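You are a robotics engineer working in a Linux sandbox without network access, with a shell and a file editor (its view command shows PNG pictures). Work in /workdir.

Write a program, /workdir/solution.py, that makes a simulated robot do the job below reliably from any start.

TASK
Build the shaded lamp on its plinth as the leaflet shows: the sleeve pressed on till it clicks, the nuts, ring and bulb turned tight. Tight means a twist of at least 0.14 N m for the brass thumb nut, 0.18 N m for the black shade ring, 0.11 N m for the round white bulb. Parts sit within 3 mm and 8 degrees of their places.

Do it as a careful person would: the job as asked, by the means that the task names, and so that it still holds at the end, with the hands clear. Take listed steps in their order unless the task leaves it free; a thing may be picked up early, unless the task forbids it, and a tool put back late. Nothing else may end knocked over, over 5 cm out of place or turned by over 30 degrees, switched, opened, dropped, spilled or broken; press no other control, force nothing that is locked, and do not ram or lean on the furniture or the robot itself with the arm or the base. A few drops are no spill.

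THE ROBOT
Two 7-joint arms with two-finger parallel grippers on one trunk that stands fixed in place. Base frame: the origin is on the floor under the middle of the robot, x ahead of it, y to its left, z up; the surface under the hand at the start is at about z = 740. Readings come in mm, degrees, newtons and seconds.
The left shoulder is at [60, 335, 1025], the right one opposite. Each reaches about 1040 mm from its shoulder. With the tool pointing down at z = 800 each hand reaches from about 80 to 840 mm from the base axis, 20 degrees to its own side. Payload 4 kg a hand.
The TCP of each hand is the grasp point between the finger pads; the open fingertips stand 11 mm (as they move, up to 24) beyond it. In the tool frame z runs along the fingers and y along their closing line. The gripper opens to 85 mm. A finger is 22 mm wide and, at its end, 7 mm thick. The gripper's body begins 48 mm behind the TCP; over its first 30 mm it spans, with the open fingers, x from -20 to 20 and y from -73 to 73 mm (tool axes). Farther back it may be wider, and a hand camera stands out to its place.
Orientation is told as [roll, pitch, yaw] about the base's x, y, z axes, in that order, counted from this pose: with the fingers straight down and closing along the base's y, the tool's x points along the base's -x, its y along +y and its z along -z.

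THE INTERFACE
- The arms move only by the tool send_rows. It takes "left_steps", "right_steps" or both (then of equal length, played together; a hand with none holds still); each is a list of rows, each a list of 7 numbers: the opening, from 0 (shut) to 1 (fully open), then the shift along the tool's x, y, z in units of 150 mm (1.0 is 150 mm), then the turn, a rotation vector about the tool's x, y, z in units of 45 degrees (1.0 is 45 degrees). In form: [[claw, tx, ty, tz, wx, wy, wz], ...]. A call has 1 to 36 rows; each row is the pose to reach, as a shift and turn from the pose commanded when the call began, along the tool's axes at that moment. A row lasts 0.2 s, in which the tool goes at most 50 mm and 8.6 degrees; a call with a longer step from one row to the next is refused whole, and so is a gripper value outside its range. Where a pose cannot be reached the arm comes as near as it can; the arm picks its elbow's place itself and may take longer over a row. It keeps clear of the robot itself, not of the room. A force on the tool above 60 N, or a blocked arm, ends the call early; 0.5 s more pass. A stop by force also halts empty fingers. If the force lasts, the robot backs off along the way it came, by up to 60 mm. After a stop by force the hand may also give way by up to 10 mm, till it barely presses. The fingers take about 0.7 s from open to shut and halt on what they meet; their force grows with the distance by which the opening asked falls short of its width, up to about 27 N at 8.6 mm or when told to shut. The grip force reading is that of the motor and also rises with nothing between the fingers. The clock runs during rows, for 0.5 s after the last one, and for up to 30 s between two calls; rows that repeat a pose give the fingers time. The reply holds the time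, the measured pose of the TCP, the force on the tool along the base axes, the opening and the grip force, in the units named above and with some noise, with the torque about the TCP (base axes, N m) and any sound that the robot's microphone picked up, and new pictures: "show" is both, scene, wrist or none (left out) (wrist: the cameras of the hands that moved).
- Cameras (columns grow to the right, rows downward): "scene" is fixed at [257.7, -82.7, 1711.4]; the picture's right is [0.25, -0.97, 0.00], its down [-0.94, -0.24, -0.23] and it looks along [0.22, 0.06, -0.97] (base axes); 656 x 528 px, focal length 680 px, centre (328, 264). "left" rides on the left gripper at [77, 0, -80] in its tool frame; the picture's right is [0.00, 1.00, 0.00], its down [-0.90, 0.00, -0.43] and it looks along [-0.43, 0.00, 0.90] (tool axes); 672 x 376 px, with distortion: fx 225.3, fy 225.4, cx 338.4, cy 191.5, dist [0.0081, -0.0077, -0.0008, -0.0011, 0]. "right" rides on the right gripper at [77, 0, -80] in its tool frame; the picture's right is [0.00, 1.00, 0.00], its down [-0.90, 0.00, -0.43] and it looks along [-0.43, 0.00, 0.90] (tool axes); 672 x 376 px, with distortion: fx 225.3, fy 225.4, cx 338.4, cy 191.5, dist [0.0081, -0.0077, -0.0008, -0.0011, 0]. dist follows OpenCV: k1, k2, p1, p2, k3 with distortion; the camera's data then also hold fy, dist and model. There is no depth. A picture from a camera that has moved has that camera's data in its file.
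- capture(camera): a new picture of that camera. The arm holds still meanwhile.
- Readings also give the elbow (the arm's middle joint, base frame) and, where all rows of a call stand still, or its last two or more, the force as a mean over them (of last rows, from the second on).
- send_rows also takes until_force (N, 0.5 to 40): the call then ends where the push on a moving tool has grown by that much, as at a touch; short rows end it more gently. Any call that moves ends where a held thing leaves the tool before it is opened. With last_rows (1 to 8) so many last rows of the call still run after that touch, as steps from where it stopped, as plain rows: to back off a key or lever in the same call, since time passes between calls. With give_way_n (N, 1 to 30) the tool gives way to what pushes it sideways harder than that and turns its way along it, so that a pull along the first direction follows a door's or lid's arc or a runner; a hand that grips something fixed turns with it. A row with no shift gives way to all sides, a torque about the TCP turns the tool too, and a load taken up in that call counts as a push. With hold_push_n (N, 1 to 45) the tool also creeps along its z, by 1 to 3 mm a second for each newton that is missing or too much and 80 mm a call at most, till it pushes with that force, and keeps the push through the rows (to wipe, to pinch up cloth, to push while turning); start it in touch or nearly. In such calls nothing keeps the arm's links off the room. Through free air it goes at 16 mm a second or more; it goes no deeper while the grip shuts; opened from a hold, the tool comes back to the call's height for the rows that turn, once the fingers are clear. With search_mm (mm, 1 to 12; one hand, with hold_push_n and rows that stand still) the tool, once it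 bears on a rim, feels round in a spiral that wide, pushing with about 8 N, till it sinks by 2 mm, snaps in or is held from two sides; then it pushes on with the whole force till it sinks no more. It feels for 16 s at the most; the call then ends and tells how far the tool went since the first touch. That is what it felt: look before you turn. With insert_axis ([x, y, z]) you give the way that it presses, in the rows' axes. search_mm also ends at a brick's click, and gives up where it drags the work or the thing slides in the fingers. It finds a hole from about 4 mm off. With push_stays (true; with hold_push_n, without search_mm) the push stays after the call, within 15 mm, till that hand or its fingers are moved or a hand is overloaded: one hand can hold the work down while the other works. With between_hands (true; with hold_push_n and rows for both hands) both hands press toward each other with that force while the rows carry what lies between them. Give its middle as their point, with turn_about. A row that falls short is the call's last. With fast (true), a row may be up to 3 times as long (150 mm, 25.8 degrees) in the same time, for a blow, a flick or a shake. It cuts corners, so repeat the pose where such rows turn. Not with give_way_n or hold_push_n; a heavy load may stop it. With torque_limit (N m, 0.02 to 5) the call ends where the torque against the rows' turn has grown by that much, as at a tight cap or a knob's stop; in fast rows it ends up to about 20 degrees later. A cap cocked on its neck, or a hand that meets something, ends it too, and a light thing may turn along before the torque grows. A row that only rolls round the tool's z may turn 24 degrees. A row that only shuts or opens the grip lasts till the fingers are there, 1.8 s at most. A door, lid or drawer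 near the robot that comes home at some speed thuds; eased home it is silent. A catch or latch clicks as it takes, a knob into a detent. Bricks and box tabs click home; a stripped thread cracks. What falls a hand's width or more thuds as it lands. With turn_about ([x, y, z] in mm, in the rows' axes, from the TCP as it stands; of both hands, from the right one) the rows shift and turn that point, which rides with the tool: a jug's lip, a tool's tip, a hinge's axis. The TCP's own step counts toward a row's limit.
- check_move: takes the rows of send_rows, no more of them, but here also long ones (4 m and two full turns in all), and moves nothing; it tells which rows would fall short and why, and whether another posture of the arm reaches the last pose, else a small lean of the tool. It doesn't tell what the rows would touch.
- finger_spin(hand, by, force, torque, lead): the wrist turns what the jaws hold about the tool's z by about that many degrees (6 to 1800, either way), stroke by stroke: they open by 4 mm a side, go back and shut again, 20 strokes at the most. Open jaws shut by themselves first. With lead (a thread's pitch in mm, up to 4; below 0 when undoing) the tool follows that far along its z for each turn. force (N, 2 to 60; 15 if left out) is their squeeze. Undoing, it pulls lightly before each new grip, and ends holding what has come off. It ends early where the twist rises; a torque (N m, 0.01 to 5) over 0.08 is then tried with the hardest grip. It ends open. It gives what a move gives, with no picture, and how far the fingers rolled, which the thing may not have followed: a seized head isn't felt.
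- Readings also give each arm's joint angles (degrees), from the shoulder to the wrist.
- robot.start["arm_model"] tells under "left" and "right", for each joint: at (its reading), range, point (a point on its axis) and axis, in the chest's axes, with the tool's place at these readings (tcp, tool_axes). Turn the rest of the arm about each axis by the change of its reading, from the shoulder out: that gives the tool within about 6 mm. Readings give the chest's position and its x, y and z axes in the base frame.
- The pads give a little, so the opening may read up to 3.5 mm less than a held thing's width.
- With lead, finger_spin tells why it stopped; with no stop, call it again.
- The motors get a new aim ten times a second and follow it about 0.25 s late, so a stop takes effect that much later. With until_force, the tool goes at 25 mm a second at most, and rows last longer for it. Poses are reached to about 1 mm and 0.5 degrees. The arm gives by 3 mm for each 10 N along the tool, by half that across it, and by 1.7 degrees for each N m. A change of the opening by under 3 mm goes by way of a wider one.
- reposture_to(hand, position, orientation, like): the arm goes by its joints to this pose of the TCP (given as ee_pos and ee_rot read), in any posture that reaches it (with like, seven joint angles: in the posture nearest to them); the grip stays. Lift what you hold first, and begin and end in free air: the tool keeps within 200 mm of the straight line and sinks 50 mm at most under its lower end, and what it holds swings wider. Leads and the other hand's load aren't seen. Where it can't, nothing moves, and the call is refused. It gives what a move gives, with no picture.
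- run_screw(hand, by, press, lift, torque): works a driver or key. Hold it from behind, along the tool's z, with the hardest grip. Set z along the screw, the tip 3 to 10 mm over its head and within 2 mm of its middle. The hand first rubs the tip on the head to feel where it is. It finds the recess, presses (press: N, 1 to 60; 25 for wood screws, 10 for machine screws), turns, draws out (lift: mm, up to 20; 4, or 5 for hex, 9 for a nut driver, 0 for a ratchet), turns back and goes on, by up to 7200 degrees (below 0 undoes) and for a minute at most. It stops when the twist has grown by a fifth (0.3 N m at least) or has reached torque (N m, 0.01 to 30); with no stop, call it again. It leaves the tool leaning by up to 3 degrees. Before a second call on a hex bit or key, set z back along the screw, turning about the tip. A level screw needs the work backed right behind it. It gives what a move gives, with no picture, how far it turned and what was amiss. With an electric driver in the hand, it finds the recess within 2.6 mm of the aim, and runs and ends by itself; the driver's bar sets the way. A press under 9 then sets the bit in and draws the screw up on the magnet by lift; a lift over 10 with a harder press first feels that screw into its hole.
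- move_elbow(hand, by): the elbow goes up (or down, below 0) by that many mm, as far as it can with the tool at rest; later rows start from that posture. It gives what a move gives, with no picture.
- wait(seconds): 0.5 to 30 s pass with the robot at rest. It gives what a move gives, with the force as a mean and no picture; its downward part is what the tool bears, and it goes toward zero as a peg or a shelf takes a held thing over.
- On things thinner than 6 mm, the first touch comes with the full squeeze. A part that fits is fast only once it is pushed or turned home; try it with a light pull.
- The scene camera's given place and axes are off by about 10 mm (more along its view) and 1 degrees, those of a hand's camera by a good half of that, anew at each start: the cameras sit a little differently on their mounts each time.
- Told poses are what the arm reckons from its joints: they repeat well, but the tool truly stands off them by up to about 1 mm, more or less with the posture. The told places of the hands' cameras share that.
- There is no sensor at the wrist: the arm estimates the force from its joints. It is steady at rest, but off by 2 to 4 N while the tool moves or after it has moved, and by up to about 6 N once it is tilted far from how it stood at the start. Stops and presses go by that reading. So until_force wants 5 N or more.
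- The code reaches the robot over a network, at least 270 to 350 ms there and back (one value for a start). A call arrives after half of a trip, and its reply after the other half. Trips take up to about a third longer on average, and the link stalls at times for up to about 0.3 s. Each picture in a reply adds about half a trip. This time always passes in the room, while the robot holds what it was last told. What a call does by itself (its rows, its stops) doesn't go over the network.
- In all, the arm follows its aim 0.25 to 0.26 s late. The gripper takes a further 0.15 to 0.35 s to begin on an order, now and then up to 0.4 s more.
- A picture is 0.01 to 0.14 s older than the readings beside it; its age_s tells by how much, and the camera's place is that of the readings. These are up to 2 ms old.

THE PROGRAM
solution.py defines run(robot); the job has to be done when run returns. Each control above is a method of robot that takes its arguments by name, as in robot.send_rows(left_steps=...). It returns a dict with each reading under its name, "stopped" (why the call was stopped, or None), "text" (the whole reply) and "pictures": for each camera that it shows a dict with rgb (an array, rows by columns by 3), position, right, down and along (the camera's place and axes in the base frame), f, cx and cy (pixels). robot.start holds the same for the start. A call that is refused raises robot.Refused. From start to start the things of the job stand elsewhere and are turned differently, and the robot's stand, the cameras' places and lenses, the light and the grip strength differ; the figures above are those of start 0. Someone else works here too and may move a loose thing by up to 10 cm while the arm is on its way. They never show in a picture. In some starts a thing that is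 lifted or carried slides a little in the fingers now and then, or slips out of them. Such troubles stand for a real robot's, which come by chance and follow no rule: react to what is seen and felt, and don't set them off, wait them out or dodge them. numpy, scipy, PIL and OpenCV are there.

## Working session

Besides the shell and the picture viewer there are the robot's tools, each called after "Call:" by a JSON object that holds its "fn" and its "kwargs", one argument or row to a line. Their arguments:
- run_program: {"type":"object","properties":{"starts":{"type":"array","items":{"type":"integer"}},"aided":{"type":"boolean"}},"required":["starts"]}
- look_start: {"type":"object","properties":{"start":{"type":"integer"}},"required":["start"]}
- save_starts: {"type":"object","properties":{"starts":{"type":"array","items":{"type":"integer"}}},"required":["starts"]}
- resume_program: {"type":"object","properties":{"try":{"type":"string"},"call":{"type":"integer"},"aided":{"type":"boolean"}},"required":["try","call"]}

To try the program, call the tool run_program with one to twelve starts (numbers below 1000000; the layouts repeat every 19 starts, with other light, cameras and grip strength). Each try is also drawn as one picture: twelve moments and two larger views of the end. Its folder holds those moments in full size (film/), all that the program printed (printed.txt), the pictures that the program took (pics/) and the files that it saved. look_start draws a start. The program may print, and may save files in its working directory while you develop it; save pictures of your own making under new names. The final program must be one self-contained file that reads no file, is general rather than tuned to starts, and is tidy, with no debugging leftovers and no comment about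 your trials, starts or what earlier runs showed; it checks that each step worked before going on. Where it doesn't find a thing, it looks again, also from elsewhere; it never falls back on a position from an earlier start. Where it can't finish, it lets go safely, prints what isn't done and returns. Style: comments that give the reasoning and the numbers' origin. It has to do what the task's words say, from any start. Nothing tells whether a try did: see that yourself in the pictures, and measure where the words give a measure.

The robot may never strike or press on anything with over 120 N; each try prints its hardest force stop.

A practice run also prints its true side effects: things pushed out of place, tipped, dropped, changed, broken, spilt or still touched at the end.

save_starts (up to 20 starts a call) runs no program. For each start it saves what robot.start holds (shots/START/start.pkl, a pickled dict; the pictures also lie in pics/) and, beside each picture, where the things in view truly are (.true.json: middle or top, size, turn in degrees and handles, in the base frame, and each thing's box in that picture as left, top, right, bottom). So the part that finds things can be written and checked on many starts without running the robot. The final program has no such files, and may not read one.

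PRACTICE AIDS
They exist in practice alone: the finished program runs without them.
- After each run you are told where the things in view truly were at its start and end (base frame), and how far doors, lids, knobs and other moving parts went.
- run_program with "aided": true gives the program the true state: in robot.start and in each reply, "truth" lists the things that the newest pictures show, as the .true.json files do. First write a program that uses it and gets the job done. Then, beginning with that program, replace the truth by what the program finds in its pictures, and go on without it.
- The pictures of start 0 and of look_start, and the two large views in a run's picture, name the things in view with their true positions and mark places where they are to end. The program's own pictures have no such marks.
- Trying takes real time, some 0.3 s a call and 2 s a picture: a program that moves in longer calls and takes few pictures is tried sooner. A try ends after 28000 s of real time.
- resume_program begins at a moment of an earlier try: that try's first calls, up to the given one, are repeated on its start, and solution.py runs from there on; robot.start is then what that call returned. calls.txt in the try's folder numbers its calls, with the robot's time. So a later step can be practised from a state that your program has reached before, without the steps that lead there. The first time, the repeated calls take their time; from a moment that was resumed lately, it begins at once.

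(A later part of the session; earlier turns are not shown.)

Call:
{"fn": "run_program", "kwargs": {
  "starts": [14,33,52,71,90],
  "aided": true
}}

```text
start 14: the program ran to its end; ended at 513 s after 204 calls; force stops 0; side effects: lamp bulb on the floor; picture: runs/009_start14/film.png
truly, at the start (base frame, mm): porcelain lamp holder middle [626.0, 161.0, 759.0], turned 97.0 degrees; contact insert middle [552.0, 89.0, 761.0], turned -116.0 degrees; enamel lamp shade middle [575.0, -235.0, 763.0], turned -90.0 degrees; brass thumb nut middle [420.0, 163.0, 758.0], turned 52.0 degrees; brass thumb nut middle [534.0, 167.0, 758.0], turned 167.0 degrees; black holder sleeve middle [468.0, 104.0, 772.0], turned 77.0 degrees; black shade ring middle [441.0, -40.0, 758.0], turned 75.0 degrees; round white bulb middle [459.0, -133.0, 791.0], turned -97.0 degrees; orange pin keeper middle [535.0, -363.0, 758.0], turned -90.0 degrees; flat mains blade middle [545.0, -421.0, 766.0], turned -90.0 degrees; green circuit board middle [465.0, -425.0, 766.0], turned -90.0 degrees; lamp plinth middle [575.0, -40.0, 769.0], turned -90.0 degrees; shaded lamp work board middle [525.0, -40.0, 757.0], turned -90.0 degrees; flat mains blade middle [545.0, -459.0, 766.0], turned -90.0 degrees; night light back shell middle [541.0, -555.0, 783.0], turned -90.0 degrees; shaded lamp leaflet middle [791.0, -38.0, 873.0], turned -86.0 degrees
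truly, at the end (base frame, mm): porcelain lamp holder middle [575.0, -40.0, 781.0], turned 89.0 degrees; contact insert middle [575.0, -41.0, 789.0], turned -172.0 degrees; enamel lamp shade middle [489.0, -28.0, 784.0], turned 174.0 degrees; brass thumb nut middle [420.0, 163.0, 758.0], turned 52.0 degrees; brass thumb nut middle [576.0, 6.0, 786.0], turned 123.0 degrees; black holder sleeve middle [493.0, -27.0, 777.0], turned -66.0 degrees; black shade ring middle [491.0, -27.0, 782.0], turned -42.0 degrees; round white bulb middle [369.0, -333.0, 19.0], turned -173.0 degrees; lamp plinth middle [575.0, -40.0, 769.0], turned -91.0 degrees; shaded lamp work board middle [525.0, -40.0, 757.0], turned -90.0 degrees; shaded lamp leaflet middle [791.0, -38.0, 873.0], turned -86.0 degrees; orange pin keeper middle [535.0, -363.0, 758.0], turned -90.0 degrees; flat mains blade middle [545.0, -421.0, 766.0], turned -90.0 degrees; green circuit board middle [465.0, -425.0, 766.0], turned -90.0 degrees; flat mains blade middle [545.0, -459.0, 766.0], turned -90.0 degrees

start 33: the program ran to its end; ended at 421 s after 163 calls; force stops 0; side effects: none; picture: runs/009_start33/film.png
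truly, at the start (base frame, mm): porcelain lamp holder middle [626.0, 161.0, 759.0], turned 97.0 degrees; contact insert middle [552.0, 89.0, 761.0], turned -116.0 degrees; enamel lamp shade middle [575.0, -235.0, 763.0], turned -90.0 degrees; brass thumb nut middle [420.0, 163.0, 758.0], turned 52.0 degrees; brass thumb nut middle [534.0, 167.0, 758.0], turned 167.0 degrees; black holder sleeve middle [468.0, 104.0, 772.0], turned 77.0 degrees; black shade ring middle [441.0, -40.0, 758.0], turned 75.0 degrees; round white bulb middle [459.0, -133.0, 791.0], turned -97.0 degrees; orange pin keeper middle [535.0, -363.0, 758.0], turned -90.0 degrees; flat mains blade middle [545.0, -421.0, 766.0], turned -90.0 degrees; green circuit board middle [465.0, -425.0, 766.0], turned -90.0 degrees; lamp plinth middle [575.0, -40.0, 769.0], turned -90.0 degrees; shaded lamp work board middle [525.0, -40.0, 757.0], turned -90.0 degrees; flat mains blade middle [545.0, -459.0, 766.0], turned -90.0 degrees; shaded lamp leaflet middle [791.0, -38.0, 873.0], turned -86.0 degrees; night light back shell middle [541.0, -555.0, 783.0], turned -90.0 degrees
truly, at the end (base frame, mm): porcelain lamp holder middle [576.0, -40.0, 781.0], turned 90.0 degrees; contact insert middle [576.0, -41.0, 789.0], turned -116.0 degrees; enamel lamp shade middle [576.0, -41.0, 816.0], turned -113.0 degrees; brass thumb nut middle [420.0, 163.0, 758.0], turned 51.0 degrees; brass thumb nut middle [575.0, 6.0, 786.0], turned 118.0 degrees; black holder sleeve middle [576.0, -40.0, 808.0], turned 55.0 degrees; black shade ring middle [576.0, -40.0, 813.0], turned 43.0 degrees; round white bulb middle [486.0, -102.0, 771.0], turned -105.0 degrees; lamp plinth middle [575.0, -40.0, 769.0], turned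 -90.0 degrees; shaded lamp work board middle [525.0, -40.0, 757.0], turned -90.0 degrees; shaded lamp leaflet middle [791.0, -38.0, 873.0], turned -86.0 degrees; orange pin keeper middle [535.0, -363.0, 758.0], turned -90.0 degrees; flat mains blade middle [545.0, -421.0, 766.0], turned -90.0 degrees; green circuit board middle [465.0, -425.0, 766.0], turned -90.0 degrees

start 52: the program ran to its end; ended at 702 s after 187 calls; force stops 2, the hardest at 76 N; side effects: lamp sleeve is still touched; picture: runs/009_start52/film.png
truly, at the start (base frame, mm): porcelain lamp holder middle [626.0, 161.0, 759.0], turned 97.0 degrees; contact insert middle [552.0, 89.0, 761.0], turned -116.0 degrees; enamel lamp shade middle [575.0, -235.0, 763.0], turned -90.0 degrees; brass thumb nut middle [420.0, 163.0, 758.0], turned 52.0 degrees; brass thumb nut middle [534.0, 167.0, 758.0], turned 167.0 degrees; black holder sleeve middle [468.0, 104.0, 772.0], turned 77.0 degrees; black shade ring middle [441.0, -40.0, 758.0], turned 75.0 degrees; round white bulb middle [459.0, -133.0, 791.0], turned -97.0 degrees; shaded lamp work board middle [525.0, -40.0, 757.0], turned -90.0 degrees; lamp plinth middle [575.0, -40.0, 769.0], turned -90.0 degrees; orange pin keeper middle [535.0, -363.0, 758.0], turned -90.0 degrees; green circuit board middle [465.0, -425.0, 766.0], turned -90.0 degrees; flat mains blade middle [545.0, -421.0, 766.0], turned -90.0 degrees; flat mains blade middle [545.0, -459.0, 766.0], turned -90.0 degrees
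truly, at the end (base frame, mm): porcelain lamp holder middle [619.0, 71.0, 771.0], turned 86.0 degrees; contact insert middle [549.0, 97.0, 761.0], turned 114.0 degrees; enamel lamp shade middle [464.0, -131.0, 850.0], turned 24.0 degrees; brass thumb nut middle [420.0, 163.0, 758.0], turned 52.0 degrees; brass thumb nut middle [598.0, 52.0, 758.0], turned -23.0 degrees; black holder sleeve middle [464.0, -132.0, 842.0], turned 147.0 degrees; black shade ring middle [464.0, -132.0, 854.0], turned 141.0 degrees; round white bulb middle [440.0, -200.0, 771.0], turned 50.0 degrees; shaded lamp work board middle [525.0, -40.0, 757.0], turned -90.0 degrees; lamp plinth middle [576.0, -41.0, 769.0], turned -90.0 degrees; orange pin keeper middle [535.0, -363.0, 758.0], turned -90.0 degrees; green circuit board middle [465.0, -425.0, 766.0], turned -90.0 degrees; flat mains blade middle [545.0, -421.0, 766.0], turned -90.0 degrees; shaded lamp leaflet middle [791.0, -38.0, 873.0], turned -86.0 degrees; flat mains blade middle [545.0, -459.0, 766.0], turned -90.0 degrees; night light back shell middle [541.0, -555.0, 783.0], turned -90.0 degrees

start 71: the program ran to its end; ended at 470 s after 175 calls; force stops 0; side effects: none; picture: runs/009_start71/film.png
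truly, at the start (base frame, mm): porcelain lamp holder middle [626.0, 161.0, 759.0], turned 97.0 degrees; contact insert middle [552.0, 89.0, 761.0], turned -116.0 degrees; enamel lamp shade middle [575.0, -235.0, 763.0], turned -90.0 degrees; brass thumb nut middle [420.0, 163.0, 758.0], turned 52.0 degrees; brass thumb nut middle [534.0, 167.0, 758.0], turned 167.0 degrees; black holder sleeve middle [468.0, 104.0, 772.0], turned 77.0 degrees; black shade ring middle [441.0, -40.0, 758.0], turned 75.0 degrees; round white bulb middle [459.0, -133.0, 791.0], turned -97.0 degrees; orange pin keeper middle [535.0, -363.0, 758.0], turned -90.0 degrees; flat mains blade middle [545.0, -421.0, 766.0], turned -90.0 degrees; lamp plinth middle [575.0, -40.0, 769.0], turned -90.0 degrees; green circuit board middle [465.0, -425.0, 766.0], turned -90.0 degrees; shaded lamp work board middle [525.0, -40.0, 757.0], turned -90.0 degrees; flat mains blade middle [545.0, -459.0, 766.0], turned -90.0 degrees; shaded lamp leaflet middle [791.0, -38.0, 873.0], turned -86.0 degrees; night light back shell middle [541.0, -555.0, 783.0], turned -90.0 degrees
truly, at the end (base frame, mm): porcelain lamp holder middle [575.0, -41.0, 781.0], turned 90.0 degrees; contact insert middle [575.0, -40.0, 789.0], turned 49.0 degrees; enamel lamp shade middle [603.0, -76.0, 807.0], turned 71.0 degrees; brass thumb nut middle [420.0, 163.0, 758.0], turned 52.0 degrees; brass thumb nut middle [575.0, 6.0, 786.0], turned 123.0 degrees; black holder sleeve middle [602.0, -76.0, 799.0], turned 12.0 degrees; black shade ring middle [603.0, -76.0, 804.0], turned -3.0 degrees; round white bulb middle [485.0, -97.0, 771.0], turned -97.0 degrees; lamp plinth middle [575.0, -40.0, 769.0], turned -90.0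 degrees; shaded lamp work board middle [525.0, -40.0, 757.0], turned -90.0 degrees; shaded lamp leaflet middle [791.0, -38.0, 873.0], turned -86.0 degrees; orange pin keeper middle [535.0, -363.0, 758.0], turned -90.0 degrees; flat mains blade middle [545.0, -421.0, 766.0], turned -90.0 degrees; green circuit board middle [465.0, -425.0, 766.0], turned -90.0 degrees

start 90: the program ran to its end; ended at 346 s after 150 calls; force stops 0; side effects: none; picture: runs/009_start90/film.png
truly, at the start (base frame, mm): porcelain lamp holder middle [626.0, 161.0, 759.0], turned 97.0 degrees; contact insert middle [552.0, 89.0, 761.0], turned -116.0 degrees; enamel lamp shade middle [575.0, -235.0, 763.0], turned -90.0 degrees; brass thumb nut middle [420.0, 163.0, 758.0], turned 52.0 degrees; brass thumb nut middle [534.0, 167.0, 758.0], turned 167.0 degrees; black holder sleeve middle [468.0, 104.0, 772.0], turned 77.0 degrees; black shade ring middle [441.0, -40.0, 758.0], turned 75.0 degrees; round white bulb middle [459.0, -133.0, 791.0], turned -97.0 degrees; orange pin keeper middle [535.0, -363.0, 758.0], turned -90.0 degrees; flat mains blade middle [545.0, -421.0, 766.0], turned -90.0 degrees; green circuit board middle [465.0, -425.0, 766.0], turned -90.0 degrees; lamp plinth middle [575.0, -40.0, 769.0], turned -90.0 degrees; shaded lamp work board middle [525.0, -40.0, 757.0], turned -90.0 degrees; flat mains blade middle [545.0, -459.0, 766.0], turned -90.0 degrees; shaded lamp leaflet middle [791.0, -38.0, 873.0], turned -86.0 degrees; night light back shell middle [541.0, -555.0, 783.0], turned -90.0 degrees
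truly, at the end (base frame, mm): porcelain lamp holder middle [575.0, -40.0, 781.0], turned 89.0 degrees; contact insert middle [575.0, -40.0, 789.0], turned -117.0 degrees; enamel lamp shade middle [576.0, -39.0, 816.0], turned -90.0 degrees; brass thumb nut middle [420.0, 163.0, 758.0], turned 51.0 degrees; brass thumb nut middle [565.0, 165.0, 758.0], turned 18.0 degrees; black holder sleeve middle [575.0, -40.0, 808.0], turned 76.0 degrees; black shade ring middle [575.0, -40.0, 813.0], turned 62.0 degrees; round white bulb middle [452.0, -132.0, 771.0], turned 131.0 degrees; lamp plinth middle [575.0, -40.0, 769.0], turned -91.0 degrees; shaded lamp work board middle [525.0, -40.0, 757.0], turned -90.0 degrees; shaded lamp leaflet middle [791.0, -38.0, 873.0], turned -86.0 degrees; orange pin keeper middle [535.0, -363.0, 758.0], turned -90.0 degrees; flat mains blade middle [545.0, -421.0, 766.0], turned -90.0 degrees; green circuit board middle [465.0, -425.0, 766.0], turned -90.0 degrees
```

```bash
cd /workdir; for d in runs/009*; do echo $d $(head -1 $d/log.txt) $(grep -c turn $d/log.txt) turns; grep -e heard -e finger_spin -e truth -e ^still $d/log.txt | sed 's/ \[[-0-9., ]*\] F/ F/; s/ j7 [-0-9.]*//; s/stopped in row//; s/the force on the tool changed by as much as was asked/F-stop/; s/the twist at the wrist rose to the torque asked for/T-stop/' | cut -c1-170 | grep -e heard -e finger_spin -e ^still; done
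```

```text
runs/009_start14 PUSH 0 20 turns
still t151/353 [575.3, 5.5, 807.4] F [-1.9, 1.3, 1.2] Tz -0.18 w 20.5 ff 20.0  
finger_spin t169/400 [574.9, 5.6, 807.0] F [-0.4, 0.4, 0.1] Tz -0.07 w 31.7 ff 0.1 T-stop ['fingers rolled: 2.0', 'strokes: 2']
push t205/460 [575.6, -40.5, 834.6] F [-3.0, 2.4, 13.3] Tz 0.07 w 38.9 ff 20.3  ['heard: snap']
turn t271/581 [574.9, -40.0, 839.4] F [-0.2, 0.8, 1.0] Tz -0.13 w 56.2 ff 19.1  ['heard: pop']
shut t334/745 [574.0, -40.0, 836.4] F [0.9, 1.1, 1.6] Tz -0.12 w 54.4 ff 19.6  ['heard: snap']
turn t357/805 [575.5, -40.2, 833.7] F [2.2, -0.2, 3.1] Tz -0.09 w 55.4 ff 19.6  ['heard: pop']
still t392/906 [574.5, -40.0, 832.7] F [0.8, -0.5, 4.1] Tz -0.05 w 54.7 ff 19.7  
finger_spin t406/949 [574.4, -40.0, 832.7] F [0.6, 0.8, 0.3] Tz -0.1 w 69.1 ff 0.0  ['fingers rolled: 60.0', 'strokes: 2']
still t508/1110 [575.0, -39.0, 859.4] F [1.3, 0.8, 0.3] Tz 0.01 w 0.0 ff 16.1  
finger_spin t510/1113 [575.0, -39.0, 859.4] F [1.3, 0.6, 0.1] Tz 0.01 w 0.0 ff 16.3 the jaws are shut, and hold nothing ['fingers rolled: 0.0', 'strokes: 0']
runs/009_start33 PUSH 6 13 turns
still t176/482 [575.4, 5.2, 807.0] F [-1.8, 0.6, 0.6] Tz -0.18 w 20.5 ff 35.0  
finger_spin t196/527 [574.8, 5.7, 807.2] F [-1.1, -1.6, -0.1] Tz -0.03 w 31.7 ff 0.1 T-stop ['fingers rolled: 24.0', 'strokes: 2']
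down t230/585 [575.3, -39.9, 834.5] F [-0.9, 0.6, 1.0] Tz 0.04 w 38.9 ff 35.0  9 (left hand): F-stop ['heard: snap']
down t280/676 [574.8, -40.6, 838.9] F [-2.2, 2.2, 5.3] Tz 0.13 w 55.4 ff 34.6  ['heard: pop']
turn t340/843 [575.4, -41.6, 832.3] F [-3.6, -0.1, 3.1] Tz 0.09 w 55.4 ff 34.7  ['heard: snap']
still t360/902 [577.1, -38.9, 832.2] F [-0.2, 2.6, -1.4] Tz -0.05 w 56.1 ff 34.5  
finger_spin t373/929 [577.1, -39.1, 832.6] F [-0.9, 0.5, -0.2] Tz 0.07 w 69.6 ff 0.0 T-stop ['fingers rolled: 2.0', 'strokes: 2']
still t416/997 [575.3, -39.1, 880.3] F [-0.6, 1.1, 0.3] Tz 0.1 w 0.0 ff 28.0  
finger_spin t419/1000 [575.3, -39.1, 880.4] F [-0.8, 0.8, -0.8] Tz 0.14 w 0.0 ff 27.5 the jaws are shut, and hold nothing ['fingers rolled: 0.0', 'strokes: 0']
runs/009_start52 PUSH 12 17 turns
still t124/283 [572.2, 54.9, 775.6] F [-2.3, -1.4, 1.9] Tz 0.06 w 0.0 ff 17.1  
finger_spin t126/287 [572.3, 54.8, 775.6] F [-2.6, -1.1, 1.8] Tz 0.04 w 0.0 ff 16.9 the jaws are shut, and hold nothing ['fingers rolled: 0.0', 'strokes: 0']
still t435/1072 [518.2, 50.3, 778.0] F [3.0, -0.7, 11.3] Tz -0.01 w 0.0 ff 11.2  
finger_spin t468/1160 [516.3, 49.0, 778.2] F [0.8, 2.5, 3.9] Tz 0.1 w 0.0 ff 0.0  ['fingers rolled: 60.0', 'strokes: 1']
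still t640/1715 [464.6, -131.2, 778.3] F [1.0, -0.1, 4.4] Tz -0.03 w 0.0 ff 10.4  ['stops so far: 2, the hardest at 76 N']
finger_spin t694/1865 [464.7, -131.4, 778.5] F [1.2, 1.0, 1.6] Tz -0.06 w 0.0 ff 0.1  ['stops so far: 2, the hardest at 76 N', 'fingers rolled: 60.0', 'strokes: 2']
runs/009_start71 PUSH 12 15 turns
still t172/485 [574.7, 6.2, 806.1] F [-1.8, 1.5, -0.6] Tz -0.2 w 20.5 ff 20.4  
finger_spin t190/529 [576.1, 6.1, 805.9] F [0.2, -0.4, -1.0] Tz -0.01 w 31.7 ff 0.0 T-stop ['fingers rolled: 18.0', 'strokes: 2']
down t223/587 [575.6, -41.3, 834.5] F [0.1, 0.9, 1.2] Tz 0.08 w 38.9 ff 21.0  10 (left hand): F-stop ['heard: snap']
down t271/681 [576.4, -40.6, 838.9] F [-2.0, -1.9, 11.7] Tz -0.01 w 55.4 ff 20.7  ['heard: pop']
turn t330/858 [576.2, -41.5, 830.2] F [-1.9, -3.4, 10.8] Tz 0.06 w 56.1 ff 20.3  ['heard: snap']
still t347/922 [576.7, -39.6, 829.6] F [-0.1, 1.5, 0.7] Tz 0.09 w 54.1 ff 20.7  
finger_spin t360/958 [576.7, -39.6, 829.8] F [1.0, -0.2, 1.2] Tz 0.16 w 68.3 ff 0.0 T-stop ['fingers rolled: 2.0', 'strokes: 2']
turn t409/1045 [573.6, -39.7, 822.0] F [-2.1, -2.3, 8.5] Tz 0.05 w 0.0 ff 11.0  ['heard: pop']
still t465/1248 [577.9, -41.2, 830.4] F [-0.1, -1.4, 2.7] Tz 0.09 w 0.0 ff 12.8  
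finger_spin t468/1259 [577.9, -41.3, 830.4] F [-0.5, -1.8, 2.1] Tz 0.1 w 0.0 ff 12.7 the jaws are shut, and hold nothing ['fingers rolled: 0.0', 'strokes: 0']
runs/009_start90 PUSH 0 11 turns
still t64/106 [574.6, 5.5, 811.5] F [-0.6, 0.8, 1.5] Tz -0.1 w 0.0 ff 24.2  
finger_spin t67/114 [574.6, 5.5, 811.5] F [-0.1, 0.6, 0.8] Tz -0.07 w 0.0 ff 24.3 the jaws are shut, and hold nothing ['fingers rolled: 0.0', 'strokes: 0']
down t104/184 [575.2, -39.9, 834.4] F [0.5, 1.6, -1.9] Tz 0.04 w 38.9 ff 30.2  10 (left hand): F-stop ['heard: snap']
still t224/452 [575.1, -39.6, 832.8] F [-0.9, 1.3, 0.0] Tz -0.11 w 54.0 ff 25.3  
finger_spin t236/481 [575.4, -40.1, 832.9] F [-0.2, 0.9, -0.5] Tz 0.04 w 68.4 ff 0.0 T-stop ['fingers rolled: 2.0', 'strokes: 2']
still t341/615 [575.3, -40.0, 880.6] F [-1.3, 0.6, -1.1] Tz 0.08 w 0.0 ff 21.7  
finger_spin t344/618 [575.3, -40.0, 880.6] F [-1.2, 0.9, -1.0] Tz 0.08 w 0.0 ff 21.5 the jaws are shut, and hold nothing ['fingers rolled: 0.0', 'strokes: 0']
```

```bash
cd /workdir; ls; ls runs; cat dev/base.py; cat solution.py | tail -150
```

```text
dev
pics
runs
shots
solution.py
start0
w
002_start14
003_start14
004_start14
005_start14
006_start21
006_start23
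006_start27
006_start29
006_start31
006_start36
007_start14
008_start14
009_start14
009_start33
009_start52
009_start71
009_start90
import math, pickle, time
import numpy as np, cv2
from scipy.spatial.transform import Rotation as Rot
R0 = np.diag([-1.0, 1.0, -1.0])
def rot_of(rpy): return Rot.from_euler('xyz', rpy, degrees=True).as_matrix() @ R0
def down(yaw=0, pitch=0, roll=0): return rot_of([roll, pitch, yaw])
class Arm:
    def __init__(s, robot, side):
        s.r, s.side = robot, side; s.last = robot.start; s.open = robot.start[side+'_grip_width']/85.2 if robot.start[side+'_finger_force']<3 else 0
        s.open=min(1,s.open)
    @property
    def p(s): return np.array(s.last[s.side+'_ee_pos'], float)
    @property
    def R(s): return rot_of(s.last[s.side+'_ee_rot'])
    def send(s, rows, **kw):
        s.last = s.r.send_rows(**{s.side+'_steps': [list(map(float,r)) for r in rows]}, **kw); return s.last
    def go(s, p=None, R=None, op=None, step=40, hold=0, **kw):
        if op is not None: s.open = op
        p = s.p if p is None else np.array(p, float); R = s.R if R is None else R
        d = s.R.T @ (p - s.p); w = Rot.from_matrix(s.R.T @ R).as_rotvec(degrees=True)
        n = max(1, math.ceil(np.linalg.norm(d)/step), math.ceil(np.linalg.norm(w)/8))
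        rows = [[s.open, *(d*k/n/150), *(w*k/n/45)] for k in range(1, n+1)]
        rows += [rows[-1]]*hold
        return s.send(rows, **kw)
    def st(s, tag=''):
        l=s.last; k=s.side
        print(tag, 't', l['time'], l[k+'_ee_pos'], l[k+'_ee_rot'], 'F', l[k+'_ft_force'], 'T', l[k+'_torque'], 'w', l[k+'_grip_width'], 'ff', l[k+'_finger_force'], 'j7', l[k+'_joint angles'][-1], 'stop', l['stopped'], extra(l))
def extra(l):
    return [x for x in l['text'].split('\n') if not x.startswith(('left_','right_','time','chest'))]
def things(r, key):
    return [t for t in r['truth'] if key in t['name']]
def tip(w): return 11 + math.sqrt(56.8**2 - (37.04-(85-w)/2)**2) - 43.04
def _call(s, name, tag="", **kw):
    s.last = getattr(s.r, name)(**kw); s.st(tag or name); s.open=min(1,s.last[s.side+"_grip_width"]/85); return s.last
Arm.call=_call
def _grip(s, w, **kw):
    s.open=w/85; return s.send([[s.open,0,0,0,0,0,0]], **kw)
Arm.grip=_grip
def _to(s,p,R=None,**kw):
    s.go(p,R); return s.go(p,R,hold=1,**kw)
Arm.to=_to
def _dz(s,d,step=2,**kw):
    n=max(1,math.ceil(abs(d)/step)); v=s.R.T@np.array([0,0,d])
    return s.send([[s.open,*(v*k/n/150),0,0,0] for k in range(1,n+1)],**kw)
Arm.dz=_dz
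def _still(s,n=2,**kw): return s.send([[s.open,0,0,0,0,0,0]]*n,**kw)
Arm.still=_still
def extra(l):
    return [x for x in l['text'].split('\n') if not x.startswith(('left_','right_','time','chest','left joints','right joints'))]
def _st(s, tag=''):
    l=s.last; k=s.side
    print(tag, 't%.0f'%l['time'], l[k+'_ee_pos'], l[k+'_ee_rot'], 'F', l[k+'_ft_force'], 'Tz', l[k+'_torque'][2], 'w', l[k+'_grip_width'], 'ff', l[k+'_finger_force'], 'j7', l[k+'_joint angles'][-1], l['stopped'] or '', extra(l) or '')
Arm.st=_st
def tr(A,key):
    print('   truth',key,[(t['centre'],t['yaw'],t['tilt']) for t in things(A.last,key)])
T0=time.time()
_st0=Arm.st
def _st2(s,tag=''):
    l=s.last; k=s.side
    ex=[x for x in extra(l) if not x.startswith('stopped')]
    print(tag, 't%.0f/%.0f'%(l['time'],time.time()-T0), l[k+'_ee_pos'], l[k+'_ee_rot'], 'F', l[k+'_ft_force'], 'Tz', l[k+'_torque'][2], 'w', l[k+'_grip_width'], 'ff', l[k+'_finger_force'], 'j7', l[k+'_joint angles'][-1], (l['stopped'] or '').split(';')[0], ex or '')
Arm.st=_st2
def _roll(s,deg,step=24,feed=0,**kw):
    n=max(1,math.ceil(abs(deg)/step))
    return s.send([[s.open,0,0,feed*k/n/150,0,0,deg*k/n/45] for k in range(1,n+1)],**kw)
Arm.roll=_roll
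def j7(A): return A.last[A.side+'_joint angles'][-1]
import builtins
_log=open('log.txt','w')
def print(*a): builtins.print(*a,file=_log,flush=True)
import math, pickle, time
import numpy as np, cv2
from scipy.spatial.transform import Rotation as Rot
R0 = np.diag([-1.0, 1.0, -1.0])
def rot_of(rpy): return Rot.from_euler('xyz', rpy, degrees=True).as_matrix() @ R0
def down(yaw=0, pitch=0, roll=0): return rot_of([roll, pitch, yaw])
class Arm:
    def __init__(s, robot, side):
        s.r, s.side = robot, side; s.last = robot.start; s.open = robot.start[side+'_grip_width']/85.2 if robot.start[side+'_finger_force']<3 else 0
        s.open=min(1,s.open)
    @property
    def p(s): return np.array(s.last[s.side+'_ee_pos'], float)
    @property
    def R(s): return rot_of(s.last[s.side+'_ee_rot'])
    def send(s, rows, **kw):
        s.last = s.r.send_rows(**{s.side+'_steps': [list(map(float,r)) for r in rows]}, **kw); return s.last
    def go(s, p=None, R=None, op=None, step=40, hold=0, **kw):
        if op is not None: s.open = op
        p = s.p if p is None else np.array(p, float); R = s.R if R is None else R
        d = s.R.T @ (p - s.p); w = Rot.from_matrix(s.R.T @ R).as_rotvec(degrees=True)
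        n = max(1, math.ceil(np.linalg.norm(d)/step), math.ceil(np.linalg.norm(w)/8))
        rows = [[s.open, *(d*k/n/150), *(w*k/n/45)] for k in range(1, n+1)]
        rows += [rows[-1]]*hold
        return s.send(rows, **kw)
    def st(s, tag=''):
        l=s.last; k=s.side
        print(tag, 't', l['time'], l[k+'_ee_pos'], l[k+'_ee_rot'], 'F', l[k+'_ft_force'], 'T', l[k+'_torque'], 'w', l[k+'_grip_width'], 'ff', l[k+'_finger_force'], 'j7', l[k+'_joint angles'][-1], 'stop', l['stopped'], extra(l))
def extra(l):
    return [x for x in l['text'].split('\n') if not x.startswith(('left_','right_','time','chest'))]
def things(r, key):
    return [t for t in r['truth'] if key in t['name']]
def tip(w): return 11 + math.sqrt(56.8**2 - (37.04-(85-w)/2)**2) - 43.04
def _call(s, name, tag="", **kw):
    s.last = getattr(s.r, name)(**kw); s.st(tag or name); s.open=min(1,s.last[s.side+"_grip_width"]/85); return s.last
Arm.call=_call
def _grip(s, w, **kw):
    s.open=w/85; return s.send([[s.open,0,0,0,0,0,0]], **kw)
Arm.grip=_grip
def _to(s,p,R=None,**kw):
    s.go(p,R); return s.go(p,R,hold=1,**kw)
Arm.to=_to
def _dz(s,d,step=2,**kw):
    n=max(1,math.ceil(abs(d)/step)); v=s.R.T@np.array([0,0,d])
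    return s.send([[s.open,*(v*k/n/150),0,0,0] for k in range(1,n+1)],**kw)
Arm.dz=_dz
def _still(s,n=2,**kw): return s.send([[s.open,0,0,0,0,0,0]]*n,**kw)
Arm.still=_still
def extra(l):
    return [x for x in l['text'].split('\n') if not x.startswith(('left_','right_','time','chest','left joints','right joints'))]
def _st(s, tag=''):
    l=s.last; k=s.side
    print(tag, 't%.0f'%l['time'], l[k+'_ee_pos'], l[k+'_ee_rot'], 'F', l[k+'_ft_force'], 'Tz', l[k+'_torque'][2], 'w', l[k+'_grip_width'], 'ff', l[k+'_finger_force'], 'j7', l[k+'_joint angles'][-1], l['stopped'] or '', extra(l) or '')
Arm.st=_st
def tr(A,key):
    print('   truth',key,[(t['centre'],t['yaw'],t['tilt']) for t in things(A.last,key)])
T0=time.time()
_st0=Arm.st
def _st2(s,tag=''):
    l=s.last; k=s.side
    ex=[x for x in extra(l) if not x.startswith('stopped')]
    print(tag, 't%.0f/%.0f'%(l['time'],time.time()-T0), l[k+'_ee_pos'], l[k+'_ee_rot'], 'F', l[k+'_ft_force'], 'Tz', l[k+'_torque'][2], 'w', l[k+'_grip_width'], 'ff', l[k+'_finger_force'], 'j7', l[k+'_joint angles'][-1], (l['stopped'] or '').split(';')[0], ex or '')
Arm.st=_st2
def _roll(s,deg,step=24,feed=0,**kw):
    n=max(1,math.ceil(abs(deg)/step))
    return s.send([[s.open,0,0,feed*k/n/150,0,0,deg*k/n/45] for k in range(1,n+1)],**kw)
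Arm.roll=_roll
def j7(A): return A.last[A.side+'_joint angles'][-1]
import builtins
_log=open('log.txt','w')
def print(*a): builtins.print(*a,file=_log,flush=True)
def run(robot):
    L = Arm(robot, 'left'); A = Arm(robot, 'right')
    var=int(robot.start['pictures']['scene']['rgb'].sum())%3; push=[0,6,12][var]; print('PUSH',push)
    A.go([400,-450,1050])
    def screw(A,key,xy,z,pitch,w,lim,n,push):
        y0=-100 if A.side=='left' else 10
        for k in range(n):
            A.grip(w+7)
            back=min(330,j7(A)+150 if A.side=='left' else 150-j7(A))
            yaw=A.last[A.side+'_ee_rot'][2]
            if k==0: back=(y0-yaw)%360 if A.side=='left' else y0-yaw
            else: back=320
            A.roll(-back,feed=-2)
            A.to([xy[0],xy[1],z],down(A.last[A.side+'_ee_rot'][2]))
            A.grip(0); A.st('shut')
            kw=dict(hold_push_n=push) if push else dict(feed=pitch*320/360)
            A.roll(320,torque_limit=lim,**kw); A.st('turn')
            z=max(A.p[2],z-pitch)
            if A.last['stopped']: break
        A.still(3,show='wrist'); A.st('still'); tr(A,key)
        A.call('finger_spin',hand=A.side,by=60,force=20,torque=lim,lead=pitch)
        A.still(1,show='wrist'); tr(A,key); tr(A,'sleeve')
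    P=[575,-40]; c=[626,161]
    L.go([c[0],c[1],830],down(97),op=0.75)
    L.to([c[0],c[1],753.5+tip(44)],down(97),step=20); L.grip(0); L.dz(50,step=25)
    L.to([P[0],P[1],790+1.5+tip(44)],down(90))
    L.dz(-20,until_force=8); L.st('down'); L.grip(60); L.dz(50,step=25)
    for c,s in (([534,167],45),):
        L.go([c[0],c[1],850],down(90),op=45/85)
        L.to([c[0],c[1],755.5+tip(22)],down(90),step=25); L.grip(0); L.dz(60,step=30)
        L.to([P[0],P[1]+s,790+3.5+tip(22)],down(90))
        L.dz(-14,until_force=6); L.st('down')
        screw(L,'nut',[P[0],P[1]+s],L.p[2],1,22,0.2,9,push/2)
        L.dz(50,step=25); L.roll(50-j7(L))
    c=[552,89]
    L.go([c[0],c[1],850],down(90),op=50/85)
    L.to([c[0],c[1],762+tip(28)],down(90),step=25); L.grip(0); L.dz(60,step=30)
    L.to([P[0],P[1],790+10+tip(28)],down(90))
    L.dz(-14,until_force=6); L.st('down'); L.grip(40); L.dz(60,step=30)
    c=[468,104]
    L.go([c[0],c[1],870],down(90),op=65/85)
    L.to([c[0],c[1],775+tip(40)],down(90),step=25); L.grip(0); L.dz(70,step=35)
    L.to([P[0],P[1],801+23+tip(40)],down(90))
    L.dz(-20,until_force=6); L.st('down')
    L.still(3,hold_push_n=15); L.st('push')
    L.grip(60); L.dz(70,step=35); L.go([400,400,1000],down(0))
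    R=rot_of([49,0,-20]); er=np.array([math.cos(math.radians(-110)),math.sin(math.radians(-110)),0])
    def tcp(c): return np.array(c,float)+49*er+[0,0,11.9]-24*R[:,2]
    g=tcp([575,-235,752])
    A.go(g-60*R[:,2]+[0,0,60],R,op=10/85); A.to(g-25*R[:,2],R)
    A.go(g,R,step=4,until_force=6); A.grip(0); A.dz(90,step=20)
    A.to(tcp([*P,838]),R,show='wrist')
    s=things(A.last,'enamel')[0]['centre']; k=things(A.last,'sleeve')[0]['centre']
    A.go(A.p+[k[0]-s[0],k[1]-s[1],0])
    A.dz(-45,until_force=5); A.st('down')
    A.grip(12); A.go(A.p-30*R[:,2],step=10); A.st('out')
    A.dz(80,step=40)
    c=[441,-40]
    A.go([c[0],c[1],880],down(-20),op=75/85)
    A.to([c[0],c[1],757+tip(56)],down(-20),step=25); A.grip(0); A.st('ring'); A.dz(90,step=30,show='wrist')
    k=things(A.last,'sleeve')[0]['centre']
    A.to([k[0],k[1],833+5+tip(56)],down(-20),show='wrist'); tr(A,'ring'); tr(A,'sleeve')
    if push: A.dz(-6); A.still(10,hold_push_n=push,show='wrist')
    else: A.dz(-24,step=1,until_force=6,show='wrist')
    A.st('down'); tr(A,'ring')
    screw(A,'ring',k,A.p[2],2,56,0.3,8,push)
    A.dz(100,step=35)
    A.roll(100-j7(A))
    c=[459,-133]
    A.go([c[0],c[1],900],down(-20),op=70/85)
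    A.to([c[0],c[1],808-12+tip(45)],down(-20),step=25); A.grip(0); A.st('bulb'); A.dz(90,step=30,show='wrist')
    k=things(A.last,'sleeve')[0]['centre']
    A.to([k[0],k[1],833+44+tip(45)],down(-20))
    A.dz(-40,until_force=6,show='wrist'); A.st('down'); tr(A,'bulb')
    screw(A,'bulb',k,A.p[2],3.6,45,0.2,5,push)
    A.dz(70,step=35,show='wrist'); tr(A,'bulb')
```

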